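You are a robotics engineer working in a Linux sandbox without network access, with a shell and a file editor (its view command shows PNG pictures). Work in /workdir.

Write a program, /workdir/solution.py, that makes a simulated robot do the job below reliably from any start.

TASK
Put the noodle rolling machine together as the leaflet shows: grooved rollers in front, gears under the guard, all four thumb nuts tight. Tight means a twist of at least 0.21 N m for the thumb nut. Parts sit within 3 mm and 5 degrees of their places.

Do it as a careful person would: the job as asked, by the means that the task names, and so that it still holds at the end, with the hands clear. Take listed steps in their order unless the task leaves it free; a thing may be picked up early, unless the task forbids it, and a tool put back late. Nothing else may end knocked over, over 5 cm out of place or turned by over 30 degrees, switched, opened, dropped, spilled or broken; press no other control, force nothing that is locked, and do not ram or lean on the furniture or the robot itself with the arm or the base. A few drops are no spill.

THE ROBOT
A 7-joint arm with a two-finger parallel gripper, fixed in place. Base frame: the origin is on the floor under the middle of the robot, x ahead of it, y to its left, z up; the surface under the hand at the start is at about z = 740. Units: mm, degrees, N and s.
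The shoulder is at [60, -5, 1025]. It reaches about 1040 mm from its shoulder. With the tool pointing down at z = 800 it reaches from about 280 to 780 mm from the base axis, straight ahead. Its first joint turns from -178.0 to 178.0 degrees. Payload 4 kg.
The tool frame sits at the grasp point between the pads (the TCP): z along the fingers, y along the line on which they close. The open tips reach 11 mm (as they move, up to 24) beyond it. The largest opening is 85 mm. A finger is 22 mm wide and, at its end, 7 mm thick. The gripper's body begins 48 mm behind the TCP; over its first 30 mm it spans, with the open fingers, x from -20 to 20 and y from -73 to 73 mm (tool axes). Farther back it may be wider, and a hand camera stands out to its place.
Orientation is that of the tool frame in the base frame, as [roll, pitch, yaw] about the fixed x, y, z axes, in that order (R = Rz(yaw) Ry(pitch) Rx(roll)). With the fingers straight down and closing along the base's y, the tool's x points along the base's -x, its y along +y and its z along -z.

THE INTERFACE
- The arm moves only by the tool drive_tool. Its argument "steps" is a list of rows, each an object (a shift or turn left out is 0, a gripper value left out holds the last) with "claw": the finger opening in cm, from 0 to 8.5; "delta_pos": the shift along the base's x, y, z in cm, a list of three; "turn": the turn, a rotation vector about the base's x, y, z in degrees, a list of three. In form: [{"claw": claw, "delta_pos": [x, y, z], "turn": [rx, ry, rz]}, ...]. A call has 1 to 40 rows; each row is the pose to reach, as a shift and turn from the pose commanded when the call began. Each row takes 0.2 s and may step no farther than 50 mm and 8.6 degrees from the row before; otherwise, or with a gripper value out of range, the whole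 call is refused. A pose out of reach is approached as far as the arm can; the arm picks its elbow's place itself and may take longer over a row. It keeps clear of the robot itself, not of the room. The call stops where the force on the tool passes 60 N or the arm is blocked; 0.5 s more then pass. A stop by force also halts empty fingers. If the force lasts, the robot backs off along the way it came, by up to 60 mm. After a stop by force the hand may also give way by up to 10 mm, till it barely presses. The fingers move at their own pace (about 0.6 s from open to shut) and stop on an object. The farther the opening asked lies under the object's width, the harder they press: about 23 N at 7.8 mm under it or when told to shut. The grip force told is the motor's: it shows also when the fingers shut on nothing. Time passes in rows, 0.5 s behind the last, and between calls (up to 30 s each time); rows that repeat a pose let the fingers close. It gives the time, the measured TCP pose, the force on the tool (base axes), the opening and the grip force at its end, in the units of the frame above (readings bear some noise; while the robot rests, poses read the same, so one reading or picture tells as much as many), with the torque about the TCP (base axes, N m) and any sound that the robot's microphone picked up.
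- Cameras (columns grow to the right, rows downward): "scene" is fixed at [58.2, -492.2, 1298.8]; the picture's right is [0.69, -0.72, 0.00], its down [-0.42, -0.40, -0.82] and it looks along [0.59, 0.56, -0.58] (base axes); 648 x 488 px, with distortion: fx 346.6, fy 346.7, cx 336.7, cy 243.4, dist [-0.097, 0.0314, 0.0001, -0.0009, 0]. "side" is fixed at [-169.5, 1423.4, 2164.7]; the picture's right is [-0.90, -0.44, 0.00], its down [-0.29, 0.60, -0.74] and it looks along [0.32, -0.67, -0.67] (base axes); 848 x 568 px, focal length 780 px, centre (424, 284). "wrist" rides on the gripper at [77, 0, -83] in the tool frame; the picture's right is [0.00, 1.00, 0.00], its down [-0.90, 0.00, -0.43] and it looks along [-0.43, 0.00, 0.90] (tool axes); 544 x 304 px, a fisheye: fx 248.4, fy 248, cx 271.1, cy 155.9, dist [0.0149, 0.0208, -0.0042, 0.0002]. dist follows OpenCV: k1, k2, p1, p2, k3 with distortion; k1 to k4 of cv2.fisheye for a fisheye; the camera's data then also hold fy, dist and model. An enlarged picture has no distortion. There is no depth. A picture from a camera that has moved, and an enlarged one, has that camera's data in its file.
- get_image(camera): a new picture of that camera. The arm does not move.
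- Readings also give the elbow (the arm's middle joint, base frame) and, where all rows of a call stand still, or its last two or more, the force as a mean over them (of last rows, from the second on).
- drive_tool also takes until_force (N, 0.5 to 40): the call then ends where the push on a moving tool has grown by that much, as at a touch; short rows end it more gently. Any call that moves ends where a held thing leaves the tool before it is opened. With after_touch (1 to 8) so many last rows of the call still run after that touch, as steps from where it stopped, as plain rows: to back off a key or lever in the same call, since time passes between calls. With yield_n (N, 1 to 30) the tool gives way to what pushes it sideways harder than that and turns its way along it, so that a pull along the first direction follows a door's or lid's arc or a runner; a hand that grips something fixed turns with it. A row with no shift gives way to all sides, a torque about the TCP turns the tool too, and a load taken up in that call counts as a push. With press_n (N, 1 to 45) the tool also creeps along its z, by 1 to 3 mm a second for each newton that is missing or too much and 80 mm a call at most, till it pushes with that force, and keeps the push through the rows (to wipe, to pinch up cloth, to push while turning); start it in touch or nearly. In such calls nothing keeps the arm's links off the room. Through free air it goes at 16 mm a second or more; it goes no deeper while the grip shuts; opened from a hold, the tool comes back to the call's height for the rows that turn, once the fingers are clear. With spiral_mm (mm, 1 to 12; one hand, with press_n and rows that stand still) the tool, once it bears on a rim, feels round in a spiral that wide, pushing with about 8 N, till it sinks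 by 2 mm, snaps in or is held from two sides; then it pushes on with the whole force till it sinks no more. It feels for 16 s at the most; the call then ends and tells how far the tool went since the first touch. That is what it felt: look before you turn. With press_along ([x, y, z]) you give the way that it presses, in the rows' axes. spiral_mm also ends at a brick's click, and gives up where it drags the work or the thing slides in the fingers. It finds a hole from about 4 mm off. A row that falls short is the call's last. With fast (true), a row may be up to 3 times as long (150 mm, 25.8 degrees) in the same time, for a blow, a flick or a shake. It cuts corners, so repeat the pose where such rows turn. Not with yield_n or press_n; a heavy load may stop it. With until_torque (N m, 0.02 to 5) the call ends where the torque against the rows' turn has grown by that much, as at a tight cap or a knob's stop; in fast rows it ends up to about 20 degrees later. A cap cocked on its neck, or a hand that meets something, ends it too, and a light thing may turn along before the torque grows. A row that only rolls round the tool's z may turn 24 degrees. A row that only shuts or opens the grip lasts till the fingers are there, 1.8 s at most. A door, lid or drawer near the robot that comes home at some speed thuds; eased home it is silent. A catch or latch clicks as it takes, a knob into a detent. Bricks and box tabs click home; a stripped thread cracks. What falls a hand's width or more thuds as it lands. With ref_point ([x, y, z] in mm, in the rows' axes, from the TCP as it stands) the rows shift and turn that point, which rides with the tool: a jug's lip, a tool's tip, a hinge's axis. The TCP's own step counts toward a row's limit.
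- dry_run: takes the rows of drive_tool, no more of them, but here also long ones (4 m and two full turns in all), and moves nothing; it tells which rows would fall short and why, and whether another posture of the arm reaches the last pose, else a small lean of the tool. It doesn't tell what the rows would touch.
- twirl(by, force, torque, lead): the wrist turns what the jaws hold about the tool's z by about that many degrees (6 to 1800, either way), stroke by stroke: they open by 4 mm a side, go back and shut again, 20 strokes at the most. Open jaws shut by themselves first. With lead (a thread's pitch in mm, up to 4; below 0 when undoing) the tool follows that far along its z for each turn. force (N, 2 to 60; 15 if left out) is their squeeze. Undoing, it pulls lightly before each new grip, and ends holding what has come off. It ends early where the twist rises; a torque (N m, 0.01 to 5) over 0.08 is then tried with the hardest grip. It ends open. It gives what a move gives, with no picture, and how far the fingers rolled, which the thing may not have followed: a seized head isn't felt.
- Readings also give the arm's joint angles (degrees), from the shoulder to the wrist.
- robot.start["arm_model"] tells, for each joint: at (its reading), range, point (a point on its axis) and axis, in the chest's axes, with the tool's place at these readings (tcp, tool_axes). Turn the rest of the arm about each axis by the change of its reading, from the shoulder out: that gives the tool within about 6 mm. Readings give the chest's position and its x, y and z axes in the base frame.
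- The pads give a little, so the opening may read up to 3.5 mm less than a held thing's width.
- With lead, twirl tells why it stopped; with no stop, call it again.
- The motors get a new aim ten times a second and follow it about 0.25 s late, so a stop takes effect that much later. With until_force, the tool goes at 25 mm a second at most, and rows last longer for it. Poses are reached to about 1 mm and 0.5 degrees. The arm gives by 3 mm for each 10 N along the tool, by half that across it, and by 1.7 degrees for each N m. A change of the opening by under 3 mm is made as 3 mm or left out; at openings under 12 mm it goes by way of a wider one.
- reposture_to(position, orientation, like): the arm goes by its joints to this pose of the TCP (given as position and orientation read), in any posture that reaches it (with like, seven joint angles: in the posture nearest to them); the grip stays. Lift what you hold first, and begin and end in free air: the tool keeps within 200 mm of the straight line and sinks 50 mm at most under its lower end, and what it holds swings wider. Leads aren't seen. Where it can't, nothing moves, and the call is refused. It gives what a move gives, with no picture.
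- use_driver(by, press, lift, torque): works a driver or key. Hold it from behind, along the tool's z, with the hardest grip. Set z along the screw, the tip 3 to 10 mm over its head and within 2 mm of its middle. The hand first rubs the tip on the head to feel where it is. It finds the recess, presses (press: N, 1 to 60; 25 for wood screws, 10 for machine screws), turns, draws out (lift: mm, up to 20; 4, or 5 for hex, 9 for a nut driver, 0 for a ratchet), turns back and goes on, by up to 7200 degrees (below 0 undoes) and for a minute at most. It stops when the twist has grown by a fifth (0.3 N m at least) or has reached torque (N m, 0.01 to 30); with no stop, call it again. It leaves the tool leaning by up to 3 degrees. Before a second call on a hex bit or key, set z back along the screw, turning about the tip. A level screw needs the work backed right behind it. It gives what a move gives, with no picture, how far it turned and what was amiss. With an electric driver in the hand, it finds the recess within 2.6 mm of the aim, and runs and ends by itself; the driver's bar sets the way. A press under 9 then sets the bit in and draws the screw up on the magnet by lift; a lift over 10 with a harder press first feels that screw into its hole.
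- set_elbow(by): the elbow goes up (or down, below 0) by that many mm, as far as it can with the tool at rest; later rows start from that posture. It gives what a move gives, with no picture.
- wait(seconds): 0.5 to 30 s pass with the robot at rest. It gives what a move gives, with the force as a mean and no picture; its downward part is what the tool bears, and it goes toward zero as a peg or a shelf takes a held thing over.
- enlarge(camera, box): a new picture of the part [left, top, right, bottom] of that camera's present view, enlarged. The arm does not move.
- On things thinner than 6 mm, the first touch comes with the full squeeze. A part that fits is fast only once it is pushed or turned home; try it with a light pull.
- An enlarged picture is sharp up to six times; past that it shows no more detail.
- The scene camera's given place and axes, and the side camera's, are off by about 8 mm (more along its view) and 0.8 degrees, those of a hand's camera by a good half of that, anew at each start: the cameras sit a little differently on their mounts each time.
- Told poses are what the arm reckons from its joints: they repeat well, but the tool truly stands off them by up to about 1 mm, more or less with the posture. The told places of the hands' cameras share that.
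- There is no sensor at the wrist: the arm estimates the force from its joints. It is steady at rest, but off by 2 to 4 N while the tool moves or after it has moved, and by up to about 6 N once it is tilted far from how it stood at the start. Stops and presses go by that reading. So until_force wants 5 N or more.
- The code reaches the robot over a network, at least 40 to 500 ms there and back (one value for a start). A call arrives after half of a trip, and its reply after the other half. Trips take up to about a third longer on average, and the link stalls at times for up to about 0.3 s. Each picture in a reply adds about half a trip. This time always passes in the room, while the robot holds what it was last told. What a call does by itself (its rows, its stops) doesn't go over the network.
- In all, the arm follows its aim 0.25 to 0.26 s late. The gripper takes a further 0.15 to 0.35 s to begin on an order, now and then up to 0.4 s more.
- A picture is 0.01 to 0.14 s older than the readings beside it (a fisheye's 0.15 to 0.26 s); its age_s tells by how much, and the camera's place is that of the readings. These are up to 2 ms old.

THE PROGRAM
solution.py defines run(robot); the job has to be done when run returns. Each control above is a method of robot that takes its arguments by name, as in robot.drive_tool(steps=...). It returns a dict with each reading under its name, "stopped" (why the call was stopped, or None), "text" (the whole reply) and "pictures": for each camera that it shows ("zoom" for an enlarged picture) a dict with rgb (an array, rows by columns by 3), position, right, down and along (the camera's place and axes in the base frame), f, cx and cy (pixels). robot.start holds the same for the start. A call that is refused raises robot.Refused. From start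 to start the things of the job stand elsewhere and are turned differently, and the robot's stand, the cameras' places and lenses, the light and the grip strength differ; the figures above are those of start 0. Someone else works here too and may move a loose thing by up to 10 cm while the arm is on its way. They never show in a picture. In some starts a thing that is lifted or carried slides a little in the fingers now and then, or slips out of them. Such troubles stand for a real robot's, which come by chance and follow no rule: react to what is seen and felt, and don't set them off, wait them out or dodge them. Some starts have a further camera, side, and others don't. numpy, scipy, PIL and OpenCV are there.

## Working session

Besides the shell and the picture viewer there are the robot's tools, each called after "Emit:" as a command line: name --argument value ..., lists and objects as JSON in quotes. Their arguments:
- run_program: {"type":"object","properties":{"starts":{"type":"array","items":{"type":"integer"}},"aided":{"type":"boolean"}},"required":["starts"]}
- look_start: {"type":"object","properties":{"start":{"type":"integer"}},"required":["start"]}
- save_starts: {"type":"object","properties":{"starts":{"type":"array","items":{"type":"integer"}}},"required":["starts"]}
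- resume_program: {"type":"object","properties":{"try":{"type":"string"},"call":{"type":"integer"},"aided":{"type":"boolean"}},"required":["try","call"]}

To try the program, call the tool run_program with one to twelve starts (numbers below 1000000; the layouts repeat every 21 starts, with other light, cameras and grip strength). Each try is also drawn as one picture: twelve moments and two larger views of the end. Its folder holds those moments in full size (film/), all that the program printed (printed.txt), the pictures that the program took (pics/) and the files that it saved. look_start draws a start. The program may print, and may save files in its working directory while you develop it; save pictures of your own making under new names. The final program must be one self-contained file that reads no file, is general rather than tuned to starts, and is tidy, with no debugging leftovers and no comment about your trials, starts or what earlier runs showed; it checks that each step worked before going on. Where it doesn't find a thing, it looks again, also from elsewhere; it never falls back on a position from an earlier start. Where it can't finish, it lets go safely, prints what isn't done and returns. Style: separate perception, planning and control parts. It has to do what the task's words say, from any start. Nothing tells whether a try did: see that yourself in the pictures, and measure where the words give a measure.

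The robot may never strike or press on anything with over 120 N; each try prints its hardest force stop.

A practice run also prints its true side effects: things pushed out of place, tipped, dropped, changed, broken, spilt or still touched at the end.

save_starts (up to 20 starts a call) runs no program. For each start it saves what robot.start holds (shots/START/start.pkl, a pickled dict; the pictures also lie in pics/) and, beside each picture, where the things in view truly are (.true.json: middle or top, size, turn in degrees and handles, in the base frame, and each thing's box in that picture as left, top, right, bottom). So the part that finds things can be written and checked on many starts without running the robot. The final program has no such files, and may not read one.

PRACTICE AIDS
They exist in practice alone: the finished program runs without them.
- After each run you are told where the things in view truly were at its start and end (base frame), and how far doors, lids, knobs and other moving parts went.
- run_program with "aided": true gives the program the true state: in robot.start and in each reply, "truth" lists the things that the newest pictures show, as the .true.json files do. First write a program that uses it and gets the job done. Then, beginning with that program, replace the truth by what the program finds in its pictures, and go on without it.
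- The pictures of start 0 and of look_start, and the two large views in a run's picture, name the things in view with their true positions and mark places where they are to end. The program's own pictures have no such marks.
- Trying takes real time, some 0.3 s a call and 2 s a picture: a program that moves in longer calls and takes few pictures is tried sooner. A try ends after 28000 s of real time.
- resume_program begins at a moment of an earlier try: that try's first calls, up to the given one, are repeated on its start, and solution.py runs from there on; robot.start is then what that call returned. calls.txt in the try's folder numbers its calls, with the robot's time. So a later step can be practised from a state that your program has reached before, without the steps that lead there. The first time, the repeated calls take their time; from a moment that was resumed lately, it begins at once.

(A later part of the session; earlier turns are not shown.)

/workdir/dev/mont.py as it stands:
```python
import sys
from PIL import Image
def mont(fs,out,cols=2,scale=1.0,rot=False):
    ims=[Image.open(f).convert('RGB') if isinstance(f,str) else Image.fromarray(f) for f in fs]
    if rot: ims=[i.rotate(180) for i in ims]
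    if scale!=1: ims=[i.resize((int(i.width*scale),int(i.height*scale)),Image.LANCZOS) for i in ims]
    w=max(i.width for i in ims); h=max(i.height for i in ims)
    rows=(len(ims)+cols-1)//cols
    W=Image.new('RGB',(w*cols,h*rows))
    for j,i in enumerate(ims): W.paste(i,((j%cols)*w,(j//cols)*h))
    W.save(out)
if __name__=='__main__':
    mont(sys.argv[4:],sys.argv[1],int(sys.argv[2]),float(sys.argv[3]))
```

```bash
cd /workdir; cat src/e_reach.py src/g_arm.py
```

```text
# ======================================================================================
# Planning: reach, paths and viewpoints
# ======================================================================================

SHOULDER = np.array([60.0, 0.0, 1025.0])
UPPER_ARM, FOREARM, WRIST_TO_TCP = 420.8, 314.4, 309.5
OUTWARD = frame((0, 0, 0), X, -Y, -Z)


def corner_angle(a, b, opposite):
    return math.acos(max(-1.0, min(1.0, (a * a + b * b - opposite ** 2) / (2 * a * b))))


class Posture:
    """How the arm, elbow up, reaches a tool pose."""

    def __init__(self, tool):
        self.wrist = place_of(tool) - WRIST_TO_TCP * tool[:3, 2]
        offset = self.wrist - SHOULDER
        self.stretch, self.radius = math.hypot(*offset), math.hypot(*offset[:2])
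        azimuth, slope = math.atan2(offset[1], offset[0]), math.atan2(self.radius, offset[2])
        upper = slope - corner_angle(UPPER_ARM, self.stretch, FOREARM)
        fore = slope + corner_angle(FOREARM, self.stretch, UPPER_ARM)
        out = np.array([math.cos(azimuth), math.sin(azimuth), 0.0])
        self.elbow = SHOULDER + UPPER_ARM * (math.sin(upper) * out + math.cos(upper) * Z)
        local = np.array([math.cos(fore) * out - math.sin(fore) * Z, (-out[1], out[0], 0.0),
                          math.sin(fore) * out + math.cos(fore) * Z]) @ tool[:3, :3]
        self.joints = np.degrees([azimuth, upper, 0.0, fore - upper, -math.atan2(local[1, 2], local[0, 2]),
                                  math.acos(min(local[2, 2], 1.0)), math.atan2(local[2, 1], local[2, 0])])

    def wrist_strain(self):
        """0 for an easy pose, 1 where the wrist is nearly straight or swung far round."""
        return max(0.0, (35 - self.joints[5]) / 20, (abs(self.joints[4]) - 70) / 55)

    def strain(self):
        """0 for an easy pose, 1 at the limit of a joint or of the reach."""
        limits = [(self.stretch, 660, 722), (self.radius, 230, 150), (self.stretch, 330, 265),
                  (self.joints[5], 100, 114), (abs(self.joints[6]), 120, 165), (self.joints[1], 14, 4)]
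        return max(self.wrist_strain(), *((value - easy) / (limit - easy) for value, easy, limit in limits))

    def links(self):
        """Points on the middle lines of the upper arm and the forearm."""
        return np.vstack([np.linspace(self.elbow, end, 6) for end in (self.wrist, (self.elbow + SHOULDER) / 2)])


def stance_of(tool, roll=None):
    """A pose as its offset from the shoulder, two leans, and a twist that is unwound as the last joint is."""
    offset = place_of(tool) - SHOULDER
    local = turn(Z, -bearing(offset)) @ tool
    lean = unit(np.cross(local[:3, 2], Z)) * angle_between(-Z, local[:3, 2])
    roll = Posture(tool).joints[6] if roll is None else roll
    spin = roll + wrap(bearing((turn(lean, -1.0) @ local)[:3, 0]) - roll)
    return np.r_[offset, lean[:2], spin]


def pose_of(stance):
    return (shift(*SHOULDER + stance[:3]) @ turn(Z, bearing(stance)) @ turn([*stance[3:5], 0], 1.0)
            @ turn(Z, stance[5]) @ OUTWARD)


def home_pose(tool, lean=0.0):
    """A pose high in free air, in the direction of a given one; the tool may lean outward about the wrist."""
    home = pose_of(np.r_[400 * heading(np.clip(bearing(stance_of(tool)), -45, 45)) + 95 * Z, 0, 0, 0])
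    return home @ shift(z=-WRIST_TO_TCP) @ turn(Y, lean) @ shift(z=WRIST_TO_TCP)


def stances_through(corners):
    """Stances on the straight ways between some, about a finger's width apart."""
    legs = [corners[:1]]
    for a, b in zip(corners, corners[1:]):
        turning = np.linalg.norm((b - a)[3:5]) + abs(b[5] + bearing(b) - a[5] - bearing(a))
        legs.append(np.linspace(a, b, int(np.ceil(max(np.linalg.norm((b - a)[:3]), 3 * turning) / 22)) + 1)[1:])
    return np.vstack(legs)


def routes(first, last):
    """Ways from one stance to another: low and then up, or up, across and down; some pass with the tool upright."""
    def placed(stance, height, radius=np.inf):
        scale = min(1.0, radius / np.hypot(*stance[:2]))
        return np.r_[scale * stance[:2], max(height, stance[2]), stance[3:]]

    back = (first - last)[:2]
    for lift, short, side in itertools.product((0, 30, 70), (130, 200, 280), (0, -45, 45)):
        if np.linalg.norm(back) > short and last[2] > first[2] + lift:
            below = np.r_[last[:2] + short * heading(bearing(back) + side)[:2], first[2] + lift, last[3:]]
            yield [first, placed(first, below[2]), below, placed(below, last[2]), last]
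    for lift, radius in itertools.product((-300, -40, 0, 40, 90, 150, 230, 320), (1000, 650, 520, 400)):
        height = max(first[2], last[2]) + lift
        a, b = placed(first, height, radius), placed(last, height, radius)
        middle = (a + b) / 2
        middle[:2] = unit(middle[:2]) * (np.hypot(*a[:2]) + np.hypot(*b[:2])) / 2
        upright = placed(middle, height, 560) * [1, 1, 1, 0, 0, 1]
        for step, via in itertools.product((30, 1000), ([], [middle], [upright])):
            up, down = (placed(end, min(height, end[2] + step)) for end in (first, last))
            yield [first, up, a, *via, b, down, last]


def open_room(poses, cloud, obstacles, enough):
    """The least room, roughly, that a cloud of points in the tool frame and the arm keep over the poses."""
    points = np.vstack([apply(pose, cloud) for pose in poses])
    links = np.vstack([Posture(pose).links() for pose in poses])
    for shape, there in obstacles:
        enough = shape.nearest(apply(inverse(there), points), enough)
        if shape is not ROBOT_STAND[0]:
            enough = shape.nearest(apply(inverse(there), links), enough + 55) - 55
    return enough


def hand_cloud(opening):
    return np.vstack([hand_shape(round(opening)).sketch, WRIST.sketch])


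def way_out(tool, direction, cloud, obstacles, least=0.0):
    """The pose after a straight retreat into free air, or as far as the reach allows."""
    best = tool
    for distance in np.arange(10, 200, 10):
        pose = moved(tool, distance * direction)
        if Posture(pose).stretch > max(724, Posture(tool).stretch):
            break
        best = pose
        if distance >= least and open_room([pose], cloud, obstacles, 24.0) >= 24.0:
            break
    return best


def plan_path(start, roll, goal, cloud, obstacles, risk):
    """The cheapest route that keeps clear of the obstacles, and if it can, of the wrist's dead point.

    The risk adds to the cost of a route's points.
    """
    ends = [Posture(start), Posture(goal)]
    wanted = min(open_room([pose], cloud, obstacles, 30.0) for pose in (start, goal)) - 2
    longest, steepest = max(722, *(end.stretch + 1 for end in ends)), min(4, ends[0].joints[1] - 1)
    hardest = max(1.15, *(end.wrist_strain() + 0.05 for end in ends))
    ways = [stances_through(corners) for corners in routes(stance_of(start, roll), stance_of(goal))]
    costs = [len(way) + np.abs(np.diff(way[:, :3], axis=0)).sum() / 1000 + risk(SHOULDER + way[:, :3]).sum() for way in ways]
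    best = (min(wanted - 3, 8), None)
    for k in np.unique(np.round(costs, 3), return_index=True)[1]:
        poses = [start] + [pose_of(stance) for stance in ways[k][1:-1]] + [goal]
        postures = [Posture(pose) for pose in poses]
        smooth = max(posture.wrist_strain() for posture in postures) < hardest
        if (all(250 < posture.stretch < longest and posture.joints[1] > steepest for posture in postures)
                and (smooth or best[0] < wanted) and open_room(poses[::5], cloud, obstacles, 30.0) >= best[0]):
            room = min(open_room(poses, cloud, obstacles, 30.0), wanted)
            if room == wanted and smooth:
                return poses
            best = max(best, (room, poses), key=lambda item: item[0])
    return best[1]


def viewpoint(mount, point, distance, side, slant, aim):
    """The tool pose whose camera looks at a point from a side (a bearing), slanted from the vertical.

    The line of sight makes the angle aim with the fingers.
    """
    tool = turn(Z, side) @ turn(Y, slant - aim) @ OUTWARD
    eye = point + distance * (turn(Z, side) @ turn(Y, slant))[:3, 2]
    return moved(tool, eye - apply(tool, place_of(mount)))


def best_viewpoint(mount, point, options, cloud, obstacles):
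    """The cheapest reachable and clear one of (cost, distance, side, slant, aim)."""
    tools = [(cost, viewpoint(mount, point, *option)) for cost, *option in options]
    rated = [(cost + Posture(tool).strain(), tool) for cost, tool in tools if Posture(tool).strain() < 0.95]
    for _, tool in sorted(rated, key=lambda item: item[0]):
        if open_room([tool], cloud, obstacles, 25.0) >= 25.0:
            return tool
    return None


# ======================================================================================
# Control: the arm and its cameras
# ======================================================================================

class Setback(Exception):
    """A step didn't go as planned; the job looks again and tries anew."""


class Impasse(Exception):
    """The job can't go on."""


def straight(start, goal, step=10.0):
    """Poses on the straight way between two poses."""
    rotation = untwist(goal @ inverse(start))[3:]
    count = int(max(gap(start, goal)[0], 3 * np.linalg.norm(rotation)) / step) + 2
    return [between_poses(start, goal, part) for part in np.linspace(0, 1, count)]


def between_poses(a, b, part):
    pose = turn(untwist(b @ inverse(a))[3:], part) @ a
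    pose[:3, 3] = a[:3, 3] + part * (b[:3, 3] - a[:3, 3])
    return pose


def paced(poses, speed):
    """One pose for each row along a path, starting and ending gently; the speed is in mm a row."""
    steps = [max(distance / speed, angle / min(8.0, speed / 2)) for distance, angle in map(gap, poses, poses[1:])]
    run = np.r_[0.0, np.cumsum(steps)]
    ramp = max(1.0, speed / 12)
    for count in itertools.count(1):
        shares = np.minimum(1.0, np.minimum(np.arange(1, count + 1), np.arange(count, 0, -1)) / ramp)
        if shares.sum() >= run[-1]:
            break
    places = np.interp(np.cumsum(shares) * run[-1] / shares.sum(), run + 1e-9 * np.arange(len(run)), np.arange(len(run)))
    legs = np.minimum(places.astype(int), len(poses) - 2)
    return [between_poses(poses[leg], poses[leg + 1], place - leg) for leg, place in zip(legs, places)]


class Arm:
    """Moves the tool to poses in the base frame."""

    def __init__(self, robot):
        self.robot, self.reply = robot, robot.start

    @property
    def tool(self):
        pose = shift(*self.reply["position"])
        pose[:3, :3] = Rotation.from_euler("xyz", self.reply["orientation"], degrees=True).as_matrix()
        return pose

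    @property
    def opening(self):
        return float(np.clip(self.reply["gripper_width"], 0, 85))

    @property
    def roll(self):
        return self.reply["joint angles"][6]

    @property
    def drift(self):
        """How far the joints are from the posture with the elbow up."""
        return np.abs(self.reply["joint angles"] - Posture(self.tool).joints).max()

    @property
    def force(self):
        return np.array(self.reply["force"])

    @property
    def lost_hold(self):
        return "left the tool" in (self.reply["stopped"] or "")

    def drive(self, poses, opening=None, **options):
        """Runs one row for each pose; tells whether all were run."""
        before = self.tool
        for first in range(0, len(poses), 40):
            rows = [{"delta_pos": list((place_of(pose) - place_of(before)) / 10),
                     "turn": list(np.round(untwist(pose @ inverse(before))[3:], 4))} for pose in poses[first:first + 40]]
            if opening is not None:
                rows[0]["claw"] = float(np.clip(opening, 0, 85)) / 10
            self.reply = self.robot.drive_tool(steps=rows, **options)
            if self.reply["stopped"]:
                return False
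            before = poses[first + len(rows) - 1]
        return True

    def follow(self, path, speed=44.0, **options):
        return self.drive(paced(path, speed) + [path[-1]] * 2, **options) and max(gap(self.tool, path[-1])) < 4

    def line(self, goal, speed=30.0, **options):
        return self.follow(straight(self.tool, goal), speed, **options)

    def slide(self, by, speed, **options):
        """Shifts the tool without turning it."""
        count, tool = int(np.ceil(np.linalg.norm(by) / speed)), self.tool
        return self.drive([moved(tool, by * min(1.0, row / max(count, 1))) for row in range(1, count + 2)], **options)

    def aim(self, goal, point):
        """Goes to a pose nearby, and corrects until a point that rides with the tool is where that pose puts it."""
        if not self.line(goal, 12.0, until_force=8):
            return
        for _ in range(2):
            if gap(self.tool, goal)[1] > 0.27:
                self.line(goal, 12.0)
        for _ in range(4):
            error = apply(goal, point) - apply(self.tool, point)
            if np.linalg.norm(error) > 0.42:
                self.slide(error, 2.0)

    def feel_in(self, way):
        """Feels round for the hole while pressing lightly along a way."""
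        self.drive([self.tool] * 3, press_n=8, spiral_mm=3, press_along=list(way))

    def spin(self, angle, opening, sink=0.0):
        """Sets the fingers, and then turns the upright tool clockwise as it sinks."""
        tool = self.tool
        shares = np.r_[0, spanning(0, 1, 23.5 / max(abs(angle), 1)), 1]
        return self.drive([moved(turn(-Z, share * angle) @ moved(tool, -place_of(tool)), place_of(tool) - share * sink * Z)
                           for share in shares], opening)

    def set_opening(self, opening):
        self.drive([self.tool] * 3, opening)

    def raise_elbow(self):
        self.reply = self.robot.set_elbow(by=150)

    def reposture(self):
        """Brings the joints into the posture with the elbow up; tells whether they can get there."""
        try:
            self.reply = self.robot.reposture_to(position=self.reply["position"], orientation=self.reply["orientation"],
                                                 like=Posture(self.tool).joints.tolist())
        except self.robot.Refused:
            return False
        return True


class HandCamera:
    """Takes enlarged pictures with the camera on the wrist."""

    def __init__(self, arm):
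        self.arm, self.lens = arm, arm.reply["pictures"]["wrist"]
        self.mount, self.gain = inverse(arm.tool) @ camera_pose(self.lens), 1.0

    def pixel(self, direction):
        matrix = np.array([[self.lens["f"], 0, self.lens["cx"]], [0, self.lens["fy"], self.lens["cy"]], [0, 0, 1]])
        flat = np.array([[direction[:2] / max(direction[2], 1e-3)]])
        return cv2.fisheye.distortPoints(flat, matrix, np.array(self.lens["dist"], float))[0, 0]

    def picture(self, point, radius):
        """A view of what lies within a radius of a point."""
        tool = self.arm.tool
        direction = apply(inverse(tool @ self.mount), point)
        half = max(self.lens["f"] * np.arctan2(radius, np.linalg.norm(direction)), 24)
        size = np.array(self.lens["rgb"].shape[1::-1])
        middle = np.clip(self.pixel(direction), 20, size - 20)
        box = np.r_[np.maximum(middle - half, 0), np.minimum(middle + half, size)]
        zoom = self.arm.robot.enlarge(camera="wrist", box=[int(edge) for edge in box])["pictures"]["zoom"]
        return View(zoom["rgb"], zoom["f"], (zoom["cx"], zoom["cy"]), tool @ self.mount,
                    [(hand_shape(round(self.arm.opening)), tool)], self.gain)
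```

```bash
cd /workdir/dev; cat b.sh x_run.py x_dev.py; echo ----; cat t_plan.py; echo ---; cat sumlog.py; echo ---; cat build.py
```

```text
#!/bin/bash
# b.sh [runfile] [state]
cd /workdir; echo "RESUME=$([ -n "$2" ] && echo "'/workdir/runs/$2'" || echo None)" > dev/x_cfg.py; python dev/build.py dev/x_dev.py dev/x_cfg.py dev/${1:-x_run.py}
def run(robot):
    robot=Counted(robot); job=None
    try:
        if RESUME: job=load_state(robot,RESUME); JOB.append(job)
        else:
            job=Job(robot); JOB.append(job); job.measure_base(); job.survey()
        for seat in job.seats:
            if seat.part is None:
                save_state(job); job.fill(seat)
        save_state(job); note('ALL DONE')
    except Exception as e:
        note(traceback.format_exc()[-900:]); print('END',seat.name if job and job.scene and job.scene.parts else '',repr(e)[:150])
    job.finish()
    final_truth(robot,job)
import pickle, os, traceback
np.set_printoptions(precision=2, suppress=True, linewidth=250)
COUNT=[0]; CALLS=[0]; LOG=[]
def note(*a):
    LOG.append(' '.join(str(x) for x in a)); open('log.txt','a').write('[%d] %s\n'%(CALLS[0],LOG[-1].replace('stopped in row','row').replace('the force on the tool changed by as much as was asked; the commanded pose now lies on the row\'s line, as far along as the tool got','force')))
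KINDS={k.name:k for k in PARTS+[RACK,STAND]}
SHAPES={id(k.shape):k.name for k in KINDS.values()}; SHAPES[id(BASE)]='base'; SHAPES[id(LEAFLET)]='leaflet'
def dump(tag,views,bodies,others=()):
    os.makedirs('d',exist_ok=True)
    for v in views:
        COUNT[0]+=1; name='d/%03d_%d_%s'%(COUNT[0],CALLS[0],tag)
        pk=lambda L:[(SHAPES.get(id(s)),p) for s,p in L if id(s) in SHAPES]
        pickle.dump(dict(png=cv2.imencode('.png',v.rgb)[1],f=v.focal,c=v.centre,pose=v.pose,gain=v.gain,tool=v.screens[0][1],opening=2*abs(v.screens[0][0].solids[2].middle[1])-7.3,bodies=pk(bodies),others=pk(others)),open(name+'.pkl','wb'))
JOB=[]; TR={}
def track(t):
    job=JOB[0]; M=job.scene.machine
    for k in (t['things'] if isinstance(t,dict) else t):
        if k['name'] not in KINDS: continue
        c=apply(inverse(M),k['centre']); d,s=min(((c-apply(s.pose,s.kind.shape.middle),s) for s in job.seats if s.kind.name==k['name']),key=lambda x:np.linalg.norm(x[0]))
        if np.linalg.norm(d)<9 and ('roller' in s.name or s.kind in (GUARD,WHEEL,FEED_TABLE)) and TR.get(s.name)!=k['centre']:
            TR[s.name]=k['centre']; open('track.txt','a').write('%d %s %s %s\n'%(CALLS[0],s.name,d.round(1),k.get('yaw')))
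class Counted:
    def __init__(s,r): s.r=r; s.start=r.start; s.Refused=r.Refused
    def __getattr__(s,n):
        f=getattr(s.r,n)
        def g(**k):
            CALLS[0]+=1; out=f(**k)
            snd=[l for l in out.get('text','').splitlines() if 'sound' in l.lower() or 'heard' in l.lower()]
            if snd: note('   SOUND',snd)
            if 'joint angles' in out and n!='enlarge': open('q.txt','a').write('%d %s t=%.1f %s %s q=%s el=%s F=%s w=%s %s\n'%(CALLS[0],n,out['time_s'],out['position'],out['orientation'],out['joint angles'],out['elbow'],out['force'],out['gripper_width'],out['stopped'] or ''))
            if out.get('truth') and JOB and JOB[0].scene and JOB[0].scene.leaflet is not None: track(out['truth'])
            return out
        return g
def save_state(job):
    sc=job.scene; idx={id(p):i for i,p in enumerate(sc.parts)}
    os.makedirs('s',exist_ok=True)
    pickle.dump(dict(machine=sc.machine,limits=sc.limits,leaflet=sc.leaflet,parts=[(p.kind.name,p.pose,p.fitted) for p in sc.parts],perched=[p.perched for p in sc.parts],holders=[(p.kind.name,p.pose,False) for p in sc.holders],
        seats=[idx.get(id(s.part)) for s in job.seats],mount=job.camera.mount,gain=job.camera.gain,lens={**job.camera.lens,'rgb':np.zeros(job.camera.lens['rgb'].shape[:2]+(0,))},last_seen={k.name:v for k,v in sc.last_seen.items()},reply={k:v for k,v in job.arm.reply.items() if k!='pictures'},calls=CALLS[0]),open('s/%d.pkl'%CALLS[0],'wb'))
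def load_state(robot,path):
    d=pickle.load(open(path,'rb')); job=Job.__new__(Job); job.arm=Arm(robot); job.arm.reply=d['reply']
    cam=job.camera=HandCamera.__new__(HandCamera); cam.arm,cam.lens,cam.mount,cam.gain=job.arm,d['lens'],d['mount'],d['gain']
    sc=job.scene=Scene(d['machine']); sc.limits,sc.leaflet,sc.unseen=d['limits'],d['leaflet'],[]
    sc.parts=[Thing(KINDS[n],p,f) for n,p,f in d['parts']]; sc.holders=[Thing(KINDS[n],p) for n,p,f in d['holders']]
    for p,k in zip(sc.parts,d.get('perched',[])): p.perched=k
    sc.last_seen={KINDS[k]:v for k,v in d.get('last_seen',{}).items()}
    job.seats=seats_of_leaflet(); job.held=job.hold=None
    for s,i in zip(job.seats,d['seats']): s.part=None if i is None else sc.parts[i]
    CALLS[0]=d['calls']
    return job
def final_truth(robot,job):
    T={}
    for cam in ('scene','wrist','side'):
        try: r=robot.get_image(camera=cam)
        except Exception: continue
        t=r.get('truth') or []
        for k in (t['things'] if isinstance(t,dict) else t): T[(k['name'],tuple(k['centre']))]=k
    if not T or not job.scene: return
    M=job.scene.machine; rows=[]
    for k in T.values():
        if k['name'] not in KINDS: continue
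        c=apply(inverse(M),k['centre']); d,s=min(((c-apply(s.pose,s.kind.shape.middle),s) for s in job.seats if s.kind.name==k['name']),key=lambda x:np.linalg.norm(x[0])); rows.append((s.name,d,k['centre']))
    m=np.median([d for _,d,_ in rows],axis=0)
    note('TRUTH n=%d bias'%len(rows),m.round(1),[(n,(d-m).round(1).tolist() if np.linalg.norm(d)<20 else c) for n,d,c in rows if np.linalg.norm(d-m)>1.7])
----
from scenes import *
KN={k.name:k for k in PARTS}
def synth(i,sign):
    bases=pickle.load(open('bases.pkl','rb')); ref=scene_of(0); M=level_frame(bases[i]) if isinstance(bases[i],np.ndarray) else level_frame(bases[i][0])
    M[2,3]=754; sc=Scene(M); sc.limits=ref.limits; sc.unseen=[]; sc.leaflet=M@inverse(ref.machine)@ref.leaflet
    for n,T in truth_poses(i):
        if KN[n] in(WHEEL,GUARD,FEED_TABLE):
            if sign: c=apply(T,KN[n].shape.middle); T=shift(*c)@turn(Z,180)@shift(*-c)@T
            sc.parts.append(Thing(KN[n],T))
    return sc
def play(sc,tag,late):
    seats=seats_of_leaflet(); out=f'{tag}: '
    if late:
        sc.parts=[p for p in sc.parts if p.kind in(WHEEL,GUARD,FEED_TABLE)]
        for s in seats[:-3]: s.part=Thing(s.kind,sc.machine@s.pose,True); sc.parts.append(s.part)
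    for seat in seats:
        for k in range(5):
            if seat.part: break
            if not sc.loose(seat.kind): out+=f' [{seat.name} missing]'; break
            t0=time.time(); m=plan_move(sc,seat,seats); dt=time.time()-t0
            if m is None: out+=f' [{seat.name} NONE {dt:.0f}s]'; break
            a,b=m.grasp.on(m.part.pose),m.goal@m.grasp.tool
            la,lb=lean_of(a),lean_of(b)
            if m.seat is None or la>20 or lb>20 or dt>2 or m.opening-m.grasp.width<9: out+=f' [{seat.name}: {m.part.kind.name+"->bench" if m.seat is None else ""} w{m.grasp.width:.0f}+{m.opening-m.grasp.width:.0f} c{m.grasp.cost:.1f} sk{m.grasp.skew:.0f} lean {la:.0f}/{lb:.0f} {dt:.0f}s]'
            m.part.pose=m.goal
            if m.seat: m.part.pose=sc.machine@seat.nominal(sc.machine,m.goal); m.part.fitted=True; seat.part=m.part
    print(out,flush=True)
if __name__=='__main__':
  late='late' in sys.argv
  for i in [int(a) for a in sys.argv[1:] if a!='late']:
    sc=scene_of(i)
    if sc: play(sc,i,late)
    else:
        for sign in(0,1): play(synth(i,sign),f'{i}/{sign}',True)
---
import sys,re,glob
# one line a move; 'odd' shows only the moves that stand out
odd='odd' in sys.argv
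for pat in [a for a in sys.argv[1:] if a!='odd']:
  for f in sorted(glob.glob(f'/workdir/runs/{pat}*/log.txt')):
    print('==',f.split('/')[-2]); rows=[]
    num=lambda s:[float(x) for x in re.findall(r'-?\d+\.?\d*',s)]
    for l in open(f):
        m=re.match(r'\[(\d+)\] (.*)',l)
        if not m: 
            if rows and ('Error' in l or 'Impasse' in l): rows[-1][0]+=' !!'+l.strip()[:120]; rows[-1][1]=True
            continue
        c,t=m[1],m[2].strip()
        if '<-' in t:
            p=num(t[t.index('['):t.index(']')]); w=re.search(r'w (\S+) (\S+) lean (\d+)',t)
            rows.append([f"{c} {t.split(' <-')[0]}{' BENCH '+t.split('<- ')[1].split(' [')[0] if 'bench' in t else ''} ({p[0]:.0f},{p[1]:.0f}) w{float(w[1]):.0f} l{w[3]}{' sk'+t.split('skew ')[1].split()[0] if 'skew' in t and 'skew 0' not in t else ''}:",'bench' in t]); continue
        if not rows: rows.append(['',False])
        r=rows[-1]
        def vec(k): v=num(t[t.index('['):t.index(']')]); return v
        if t.startswith('see') or t.startswith('hold') or t.startswith('inspect'):
            k=t.split()[0]; mer=num(t[:t.index('[')])[-1]; v=vec(0); d=sum(x*x for x in v[:3])**.5; a=sum(x*x for x in v[3:])**.5
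            bad=mer<0.6 or d>(3 if k!='inspect' else 1.8) or (k=='hold' and a>2.5)
            r[0]+=f" {k[0]}{mer:.2f}/{d:.1f}"+(f"{[round(x,1) for x in v]}" if bad else ''); r[1]|=bad
        elif t.startswith('push'): v=num(t)[0]; r[0]+=f" p{v:.1f}"; r[1]|=v>2 and 'frame' not in r[0] and 'bar' not in r[0]
        elif t.startswith('felt'): r[0]+=' felt'
        elif t.startswith('knurl'): r[0]+=f" k{num(t)[0]:.0f}"
        elif t.startswith('closed'): r[0]+=f" c{num(t)[0]:.1f}"
        elif t.startswith('home'): r[0]+=f" home{num(t)[0]:.1f}"
        elif t.startswith(('SETBACK','SOUND','gone','review','survey','ALL','Trace','NOTE','TRUTH','found')):
            r[0]+=f" <{c} "+re.sub(r'array|\s(?=\s)|\.\d+','',t)[:110]+'>' if 'TRUTH' not in t else ' '+t; r[1]|=not t.endswith('missing []')
    for s,b in rows:
        if b or not odd: print(s[:900])
---
import glob,sys,re
final='final' in sys.argv
parts=[open(f).read() for f in sorted(glob.glob('/workdir/src/[a-y]_*.py'))]
extra=[a for a in sys.argv[1:] if a.endswith('.py')]
s=''.join(parts)+''.join('\n\n'+open(e).read() for e in extra)
if final: s=''.join(l for l in s.splitlines(True) if not l.rstrip().endswith('# DEV'))
open('/workdir/solution.py','w').write(s); compile(s,'solution.py','exec'); print(len(s.splitlines()),'lines')
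```

```bash
cd /workdir/dev; export OMP_NUM_THREADS=1; ./b.sh x_run.py; cat scenes.py lib.py | head -60; (timeout 500 python t_plan.py late 0 2 4 7 13 15 16 14 17 > o1.txt 2>&1 &); timeout 500 python t_plan.py late 1 3 5 6 8 9 10 11 12 18 19 > o2.txt 2>&1; sleep 5; cat o1.txt o2.txt
```

```text
2413 lines
from lib import *
KK={k.name:k for k in PARTS+[RACK,STAND]}
def from_state(f):
    d=pickle.load(open(f,'rb')); sc=Scene(d['machine']); sc.limits,sc.leaflet,sc.unseen=d['limits'],d['leaflet'],[]
    sc.parts=[Thing(KK[n],p,ft) for n,p,ft in d['parts']]; sc.holders=[Thing(KK[n],p) for n,p,ft in d['holders']]
    seats=seats_of_leaflet()
    for s,i in zip(seats,d['seats']): s.part=None if i is None else sc.parts[i]
    return sc,seats,d
def scene_of(i):
    fs=[f for f in glob.glob(f'/workdir/runs/*_start*/s/*.pkl') if int(f.split('_start')[1].split('/')[0])%21==i and 20<int(os.path.basename(f)[:-4])<48]
    if fs: return from_state(sorted(fs)[-1])[0]
    if os.path.exists(f'found{i}.pkl'):
        d=pickle.load(open(f'found{i}.pkl','rb')); sc=Scene(level_frame(d['M'])); sc.limits=np.array([d['xr'],d['yr']]); sc.leaflet=d['leaflet']; sc.unseen=[]
        for n,T in d['things']: (sc.holders if KK[n] in(RACK,STAND) else sc.parts).append(Thing(KK[n],T))
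        return sc
def top(sc,extra=(),s=0.42):
    im=np.full((int(900*s),int(1400*s),3),255,np.uint8); B=inverse(sc.bench)
    px=lambda P:(np.stack([700-apply(B,P)[:,1],500-apply(B,P)[:,0]],1)*s).astype(np.int32)
    for sh,T,c in [(a,b,(0,0,0)) for a,b in sc.bodies()]+[(a,b,(255,0,0)) for a,b in extra]:
        for so in (sh.solids[:1] if sh is LEAFLET else sh.solids): cv2.polylines(im,[cv2.convexHull(px(apply(T,so.wire(10))))],True,c,1)
    (x0,x1),(y0,y1)=sc.limits; cv2.polylines(im,[px(apply(sc.bench,[(x0,y0,0),(x0,y1,0),(x1,y1,0),(x1,y0,0)]))],True,(0,150,0),1)
    c=px(SHOULDER[None])[0]
    for r in(720,900): cv2.circle(im,tuple(map(int,c)),int(r*s),(0,0,255),1)
    return im
if __name__=='__main__':
    ims=[]
    for i in range(21):
        sc=scene_of(i)
        if sc is None: print(i,'none'); continue
        w=sc.loose(WHEEL)[0]; print(i,len(sc.parts),'wheel bench xy',apply(inverse(sc.bench),place_of(w.pose)),'axis',w.pose[:3,0],'z',w.pose[:3,2],'rel az %.0f'%wrap(bearing(w.pose[:3,0])-bearing(w.middle-SHOULDER)),sc.limits.ravel())
        if i in (0,1,2,7,9,14,17,19,6):
            im=top(sc); cv2.putText(im,str(i),(5,20),0,0.7,(255,0,0),2); ims.append(im)
    mont(ims,'/workdir/pics/a.png',3)
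import glob,pickle,sys,time,json,os
import numpy as np
sys.path.insert(0,'/workdir/dev')
for f in sorted(glob.glob('/workdir/src/[a-y]_*.py')): exec(compile(open(f).read(),f,'exec'))
from mont import mont
np.set_printoptions(precision=2,suppress=True,linewidth=160)
def draw(v,items,scale=1.0,flip=True,others=()):
    im=cv2.resize(v.rgb,None,fx=scale,fy=scale,interpolation=cv2.INTER_CUBIC)
    for sh,T in items:
        P,_,sil,_=sh.outline(apply(inverse(T),v.eye)); P=apply(T,P); ok=v.shows(P,others)
        for u,s in zip((v.project(P[ok])+0.5)*scale-0.5,sil[ok]):
            cv2.circle(im,(int(u[0]*16),int(u[1]*16)),11,(0,255,255) if s else (0,0,255),-1,cv2.LINE_AA,4)
    return im[::-1,::-1].copy() if flip else im
def truth(i):
    T={}
    for f in glob.glob(f'/workdir/shots/{i}/pics/*.true.json'):
        for k in json.load(open(f))['things']: T[(k['name'],tuple(k['centre']))]=k
    return list(T.values())
def fixed_view(p):
    K=np.array([[p['f'],0,p['cx']],[0,p['f'],p['cy']],[0,0,1]])
    rgb=cv2.undistort(p['rgb'],K,np.array(p['dist'])) if 'dist' in p else p['rgb']
    return View(rgb,p['f'],(p['cx'],p['cy']),frame(p['position'],p['right'],p['down'],p['along']))
def ortho(v,T,xr,yr,z,s=1.0):
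    A,B=np.meshgrid(np.arange(yr[1],yr[0],-1/s),np.arange(xr[1],xr[0],-1/s))
    m=v.project(apply(T,np.stack([B,A,np.full_like(A,z)],-1))).astype(np.float32)
    return cv2.remap(v.rgb,m,None,cv2.INTER_LINEAR)
def load_survey(path):
0:  [feed table: feed table->bench w3+14 c5.5 sk0 lean 30/30 1s] [feed table:  w53+14 c0.0 sk0 lean 30/30 0s] [hand wheel: hand wheel->bench w16+35 c4.0 sk-30 lean 41/0 2s]
2:  [feed table: feed table->bench w53+14 c2.5 sk0 lean 60/60 1s] [feed table:  w53+14 c0.0 sk0 lean 30/30 1s] [hand wheel: hand wheel->bench w24+14 c2.4 sk0 lean 33/56 2s]
4:  [feed table: feed table->bench w3+14 c5.5 sk0 lean 30/30 16s] [feed table: hand wheel->bench w16+14 c0.0 sk0 lean 3/5 1s] [feed table:  w53+14 c0.0 sk0 lean 30/30 0s] [gear guard: gear guard->bench w19+14 c0.0 sk0 lean 20/20 0s]
1:  [feed table:  w53+14 c0.0 sk0 lean 30/30 0s] [gear guard: gear guard->bench w19+14 c0.0 sk0 lean 35/35 1s] [hand wheel:  w16+14 c0.0 sk0 lean 33/5 0s]
3:  [feed table: feed table->bench w53+14 c0.0 sk0 lean 45/45 1s] [feed table:  w53+14 c0.0 sk0 lean 30/30 0s]
5:  [feed table: feed table->bench w53+14 c0.0 sk0 lean 60/60 1s] [feed table:  w53+14 c0.0 sk0 lean 30/30 0s] [hand wheel:  w16+14 c0.0 sk0 lean 28/0 0s]
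6:  [feed table: feed table->bench w3+14 c5.5 sk0 lean 30/30 1s] [feed table:  w53+14 c0.0 sk0 lean 30/30 0s] [gear guard: gear guard->bench w19+35 c3.8 sk30 lean 35/35 0s] [hand wheel:  w16+14 c0.0 sk0 lean 29/0 0s]
8:  [feed table: feed table->bench w3+14 c5.5 sk0 lean 30/30 1s] [feed table:  w53+14 c0.0 sk0 lean 30/30 0s] [gear guard: gear guard->bench w19+14 c0.0 sk0 lean 20/20 0s]
9:  [feed table:  w53+14 c0.0 sk0 lean 30/30 0s] [hand wheel:  w16+14 c0.0 sk0 lean 58/0 0s]
10:  [feed table: feed table->bench w53+24 c1.9 sk-15 lean 45/45 1s] [feed table:  w53+14 c0.0 sk0 lean 30/30 0s]
11:  [feed table: feed table->bench w3+14 c5.5 sk0 lean 30/30 1s] [feed table:  w53+14 c0.0 sk0 lean 30/30 0s]
12:  [feed table: feed table->bench w3+24 c7.4 sk-15 lean 30/30 1s] [feed table:  w53+14 c0.0 sk0 lean 30/30 0s] [hand wheel:  w16+14 c0.0 sk0 lean 28/0 0s]
18/0:  [feed table: feed table->bench w53+14 c0.0 sk0 lean 45/45 1s] [feed table:  w53+14 c0.0 sk0 lean 30/30 0s] [hand wheel: hand wheel->bench w24+4 c2.4 sk0 lean 41/41 4s]
18/1:  [feed table: feed table->bench w53+14 c0.0 sk0 lean 45/45 1s] [feed table:  w53+14 c0.0 sk0 lean 30/30 0s] [hand wheel: hand wheel->bench w14+4 c2.2 sk0 lean 69/69 3s]
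19:  [feed table: feed table->bench w53+14 c0.0 sk0 lean 60/60 1s] [feed table:  w53+14 c0.0 sk0 lean 30/30 0s] [hand wheel NONE 1s]
```

```bash
cd /workdir/dev; sleep 30; cat o1.txt; ps aux | grep t_plan | head
```

```text
0:  [feed table: feed table->bench w3+14 c5.5 sk0 lean 30/30 1s] [feed table:  w53+14 c0.0 sk0 lean 30/30 0s] [hand wheel: hand wheel->bench w16+35 c4.0 sk-30 lean 41/0 2s]
2:  [feed table: feed table->bench w53+14 c2.5 sk0 lean 60/60 1s] [feed table:  w53+14 c0.0 sk0 lean 30/30 1s] [hand wheel: hand wheel->bench w24+14 c2.4 sk0 lean 33/56 2s]
4:  [feed table: feed table->bench w3+14 c5.5 sk0 lean 30/30 16s] [feed table: hand wheel->bench w16+14 c0.0 sk0 lean 3/5 1s] [feed table:  w53+14 c0.0 sk0 lean 30/30 0s] [gear guard: gear guard->bench w19+14 c0.0 sk0 lean 20/20 0s]
7:  [feed table: feed table->bench w53+14 c2.5 sk0 lean 15/15 4s] [feed table:  w53+14 c0.0 sk0 lean 30/30 0s] [hand wheel:  w16+14 c0.0 sk0 lean 41/5 0s]
13:  [feed table: feed table->bench w53+14 c0.0 sk0 lean 45/45 1s] [feed table:  w53+14 c0.0 sk0 lean 30/30 0s] [gear guard: gear guard->bench w19+14 c0.0 sk0 lean 20/20 0s] [hand wheel: hand wheel->bench w24+14 c2.4 sk0 lean 33/33 2s]
15:  [feed table: feed table->bench w53+14 c0.0 sk0 lean 60/60 1s] [feed table:  w53+14 c0.0 sk0 lean 30/30 0s] [gear guard: gear guard->bench w19+14 c0.0 sk0 lean 20/20 0s] [hand wheel:  w16+4 c0.0 sk0 lean 10/0 1s]
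16:  [feed table: feed table->bench w3+14 c5.5 sk0 lean 30/30 1s] [feed table:  w53+14 c0.0 sk0 lean 30/30 0s] [gear guard: gear guard->bench w19+14 c0.0 sk0 lean 10/10 0s] [hand wheel: hand wheel->bench w24+14 c2.4 sk0 lean 32/30 4s] [hand wheel:  w16+14 c0.0 sk0 lean 25/10 0s]
14:  [feed table: feed table->bench w53+14 c0.0 sk0 lean 45/45 1s] [feed table:  w53+14 c0.0 sk0 lean 30/30 0s] [hand wheel NONE 9s]
17:  [feed table: feed table->bench w53+14 c2.5 sk0 lean 15/15 3s] [feed table:  w53+14 c0.0 sk0 lean 30/30 0s] [gear guard: gear guard->bench w19+43 c5.2 sk-42 lean 35/35 0s]
agent     1006  0.0  0.0   4320  2620 ?        S    19:15   0:00 grep t_plan
```

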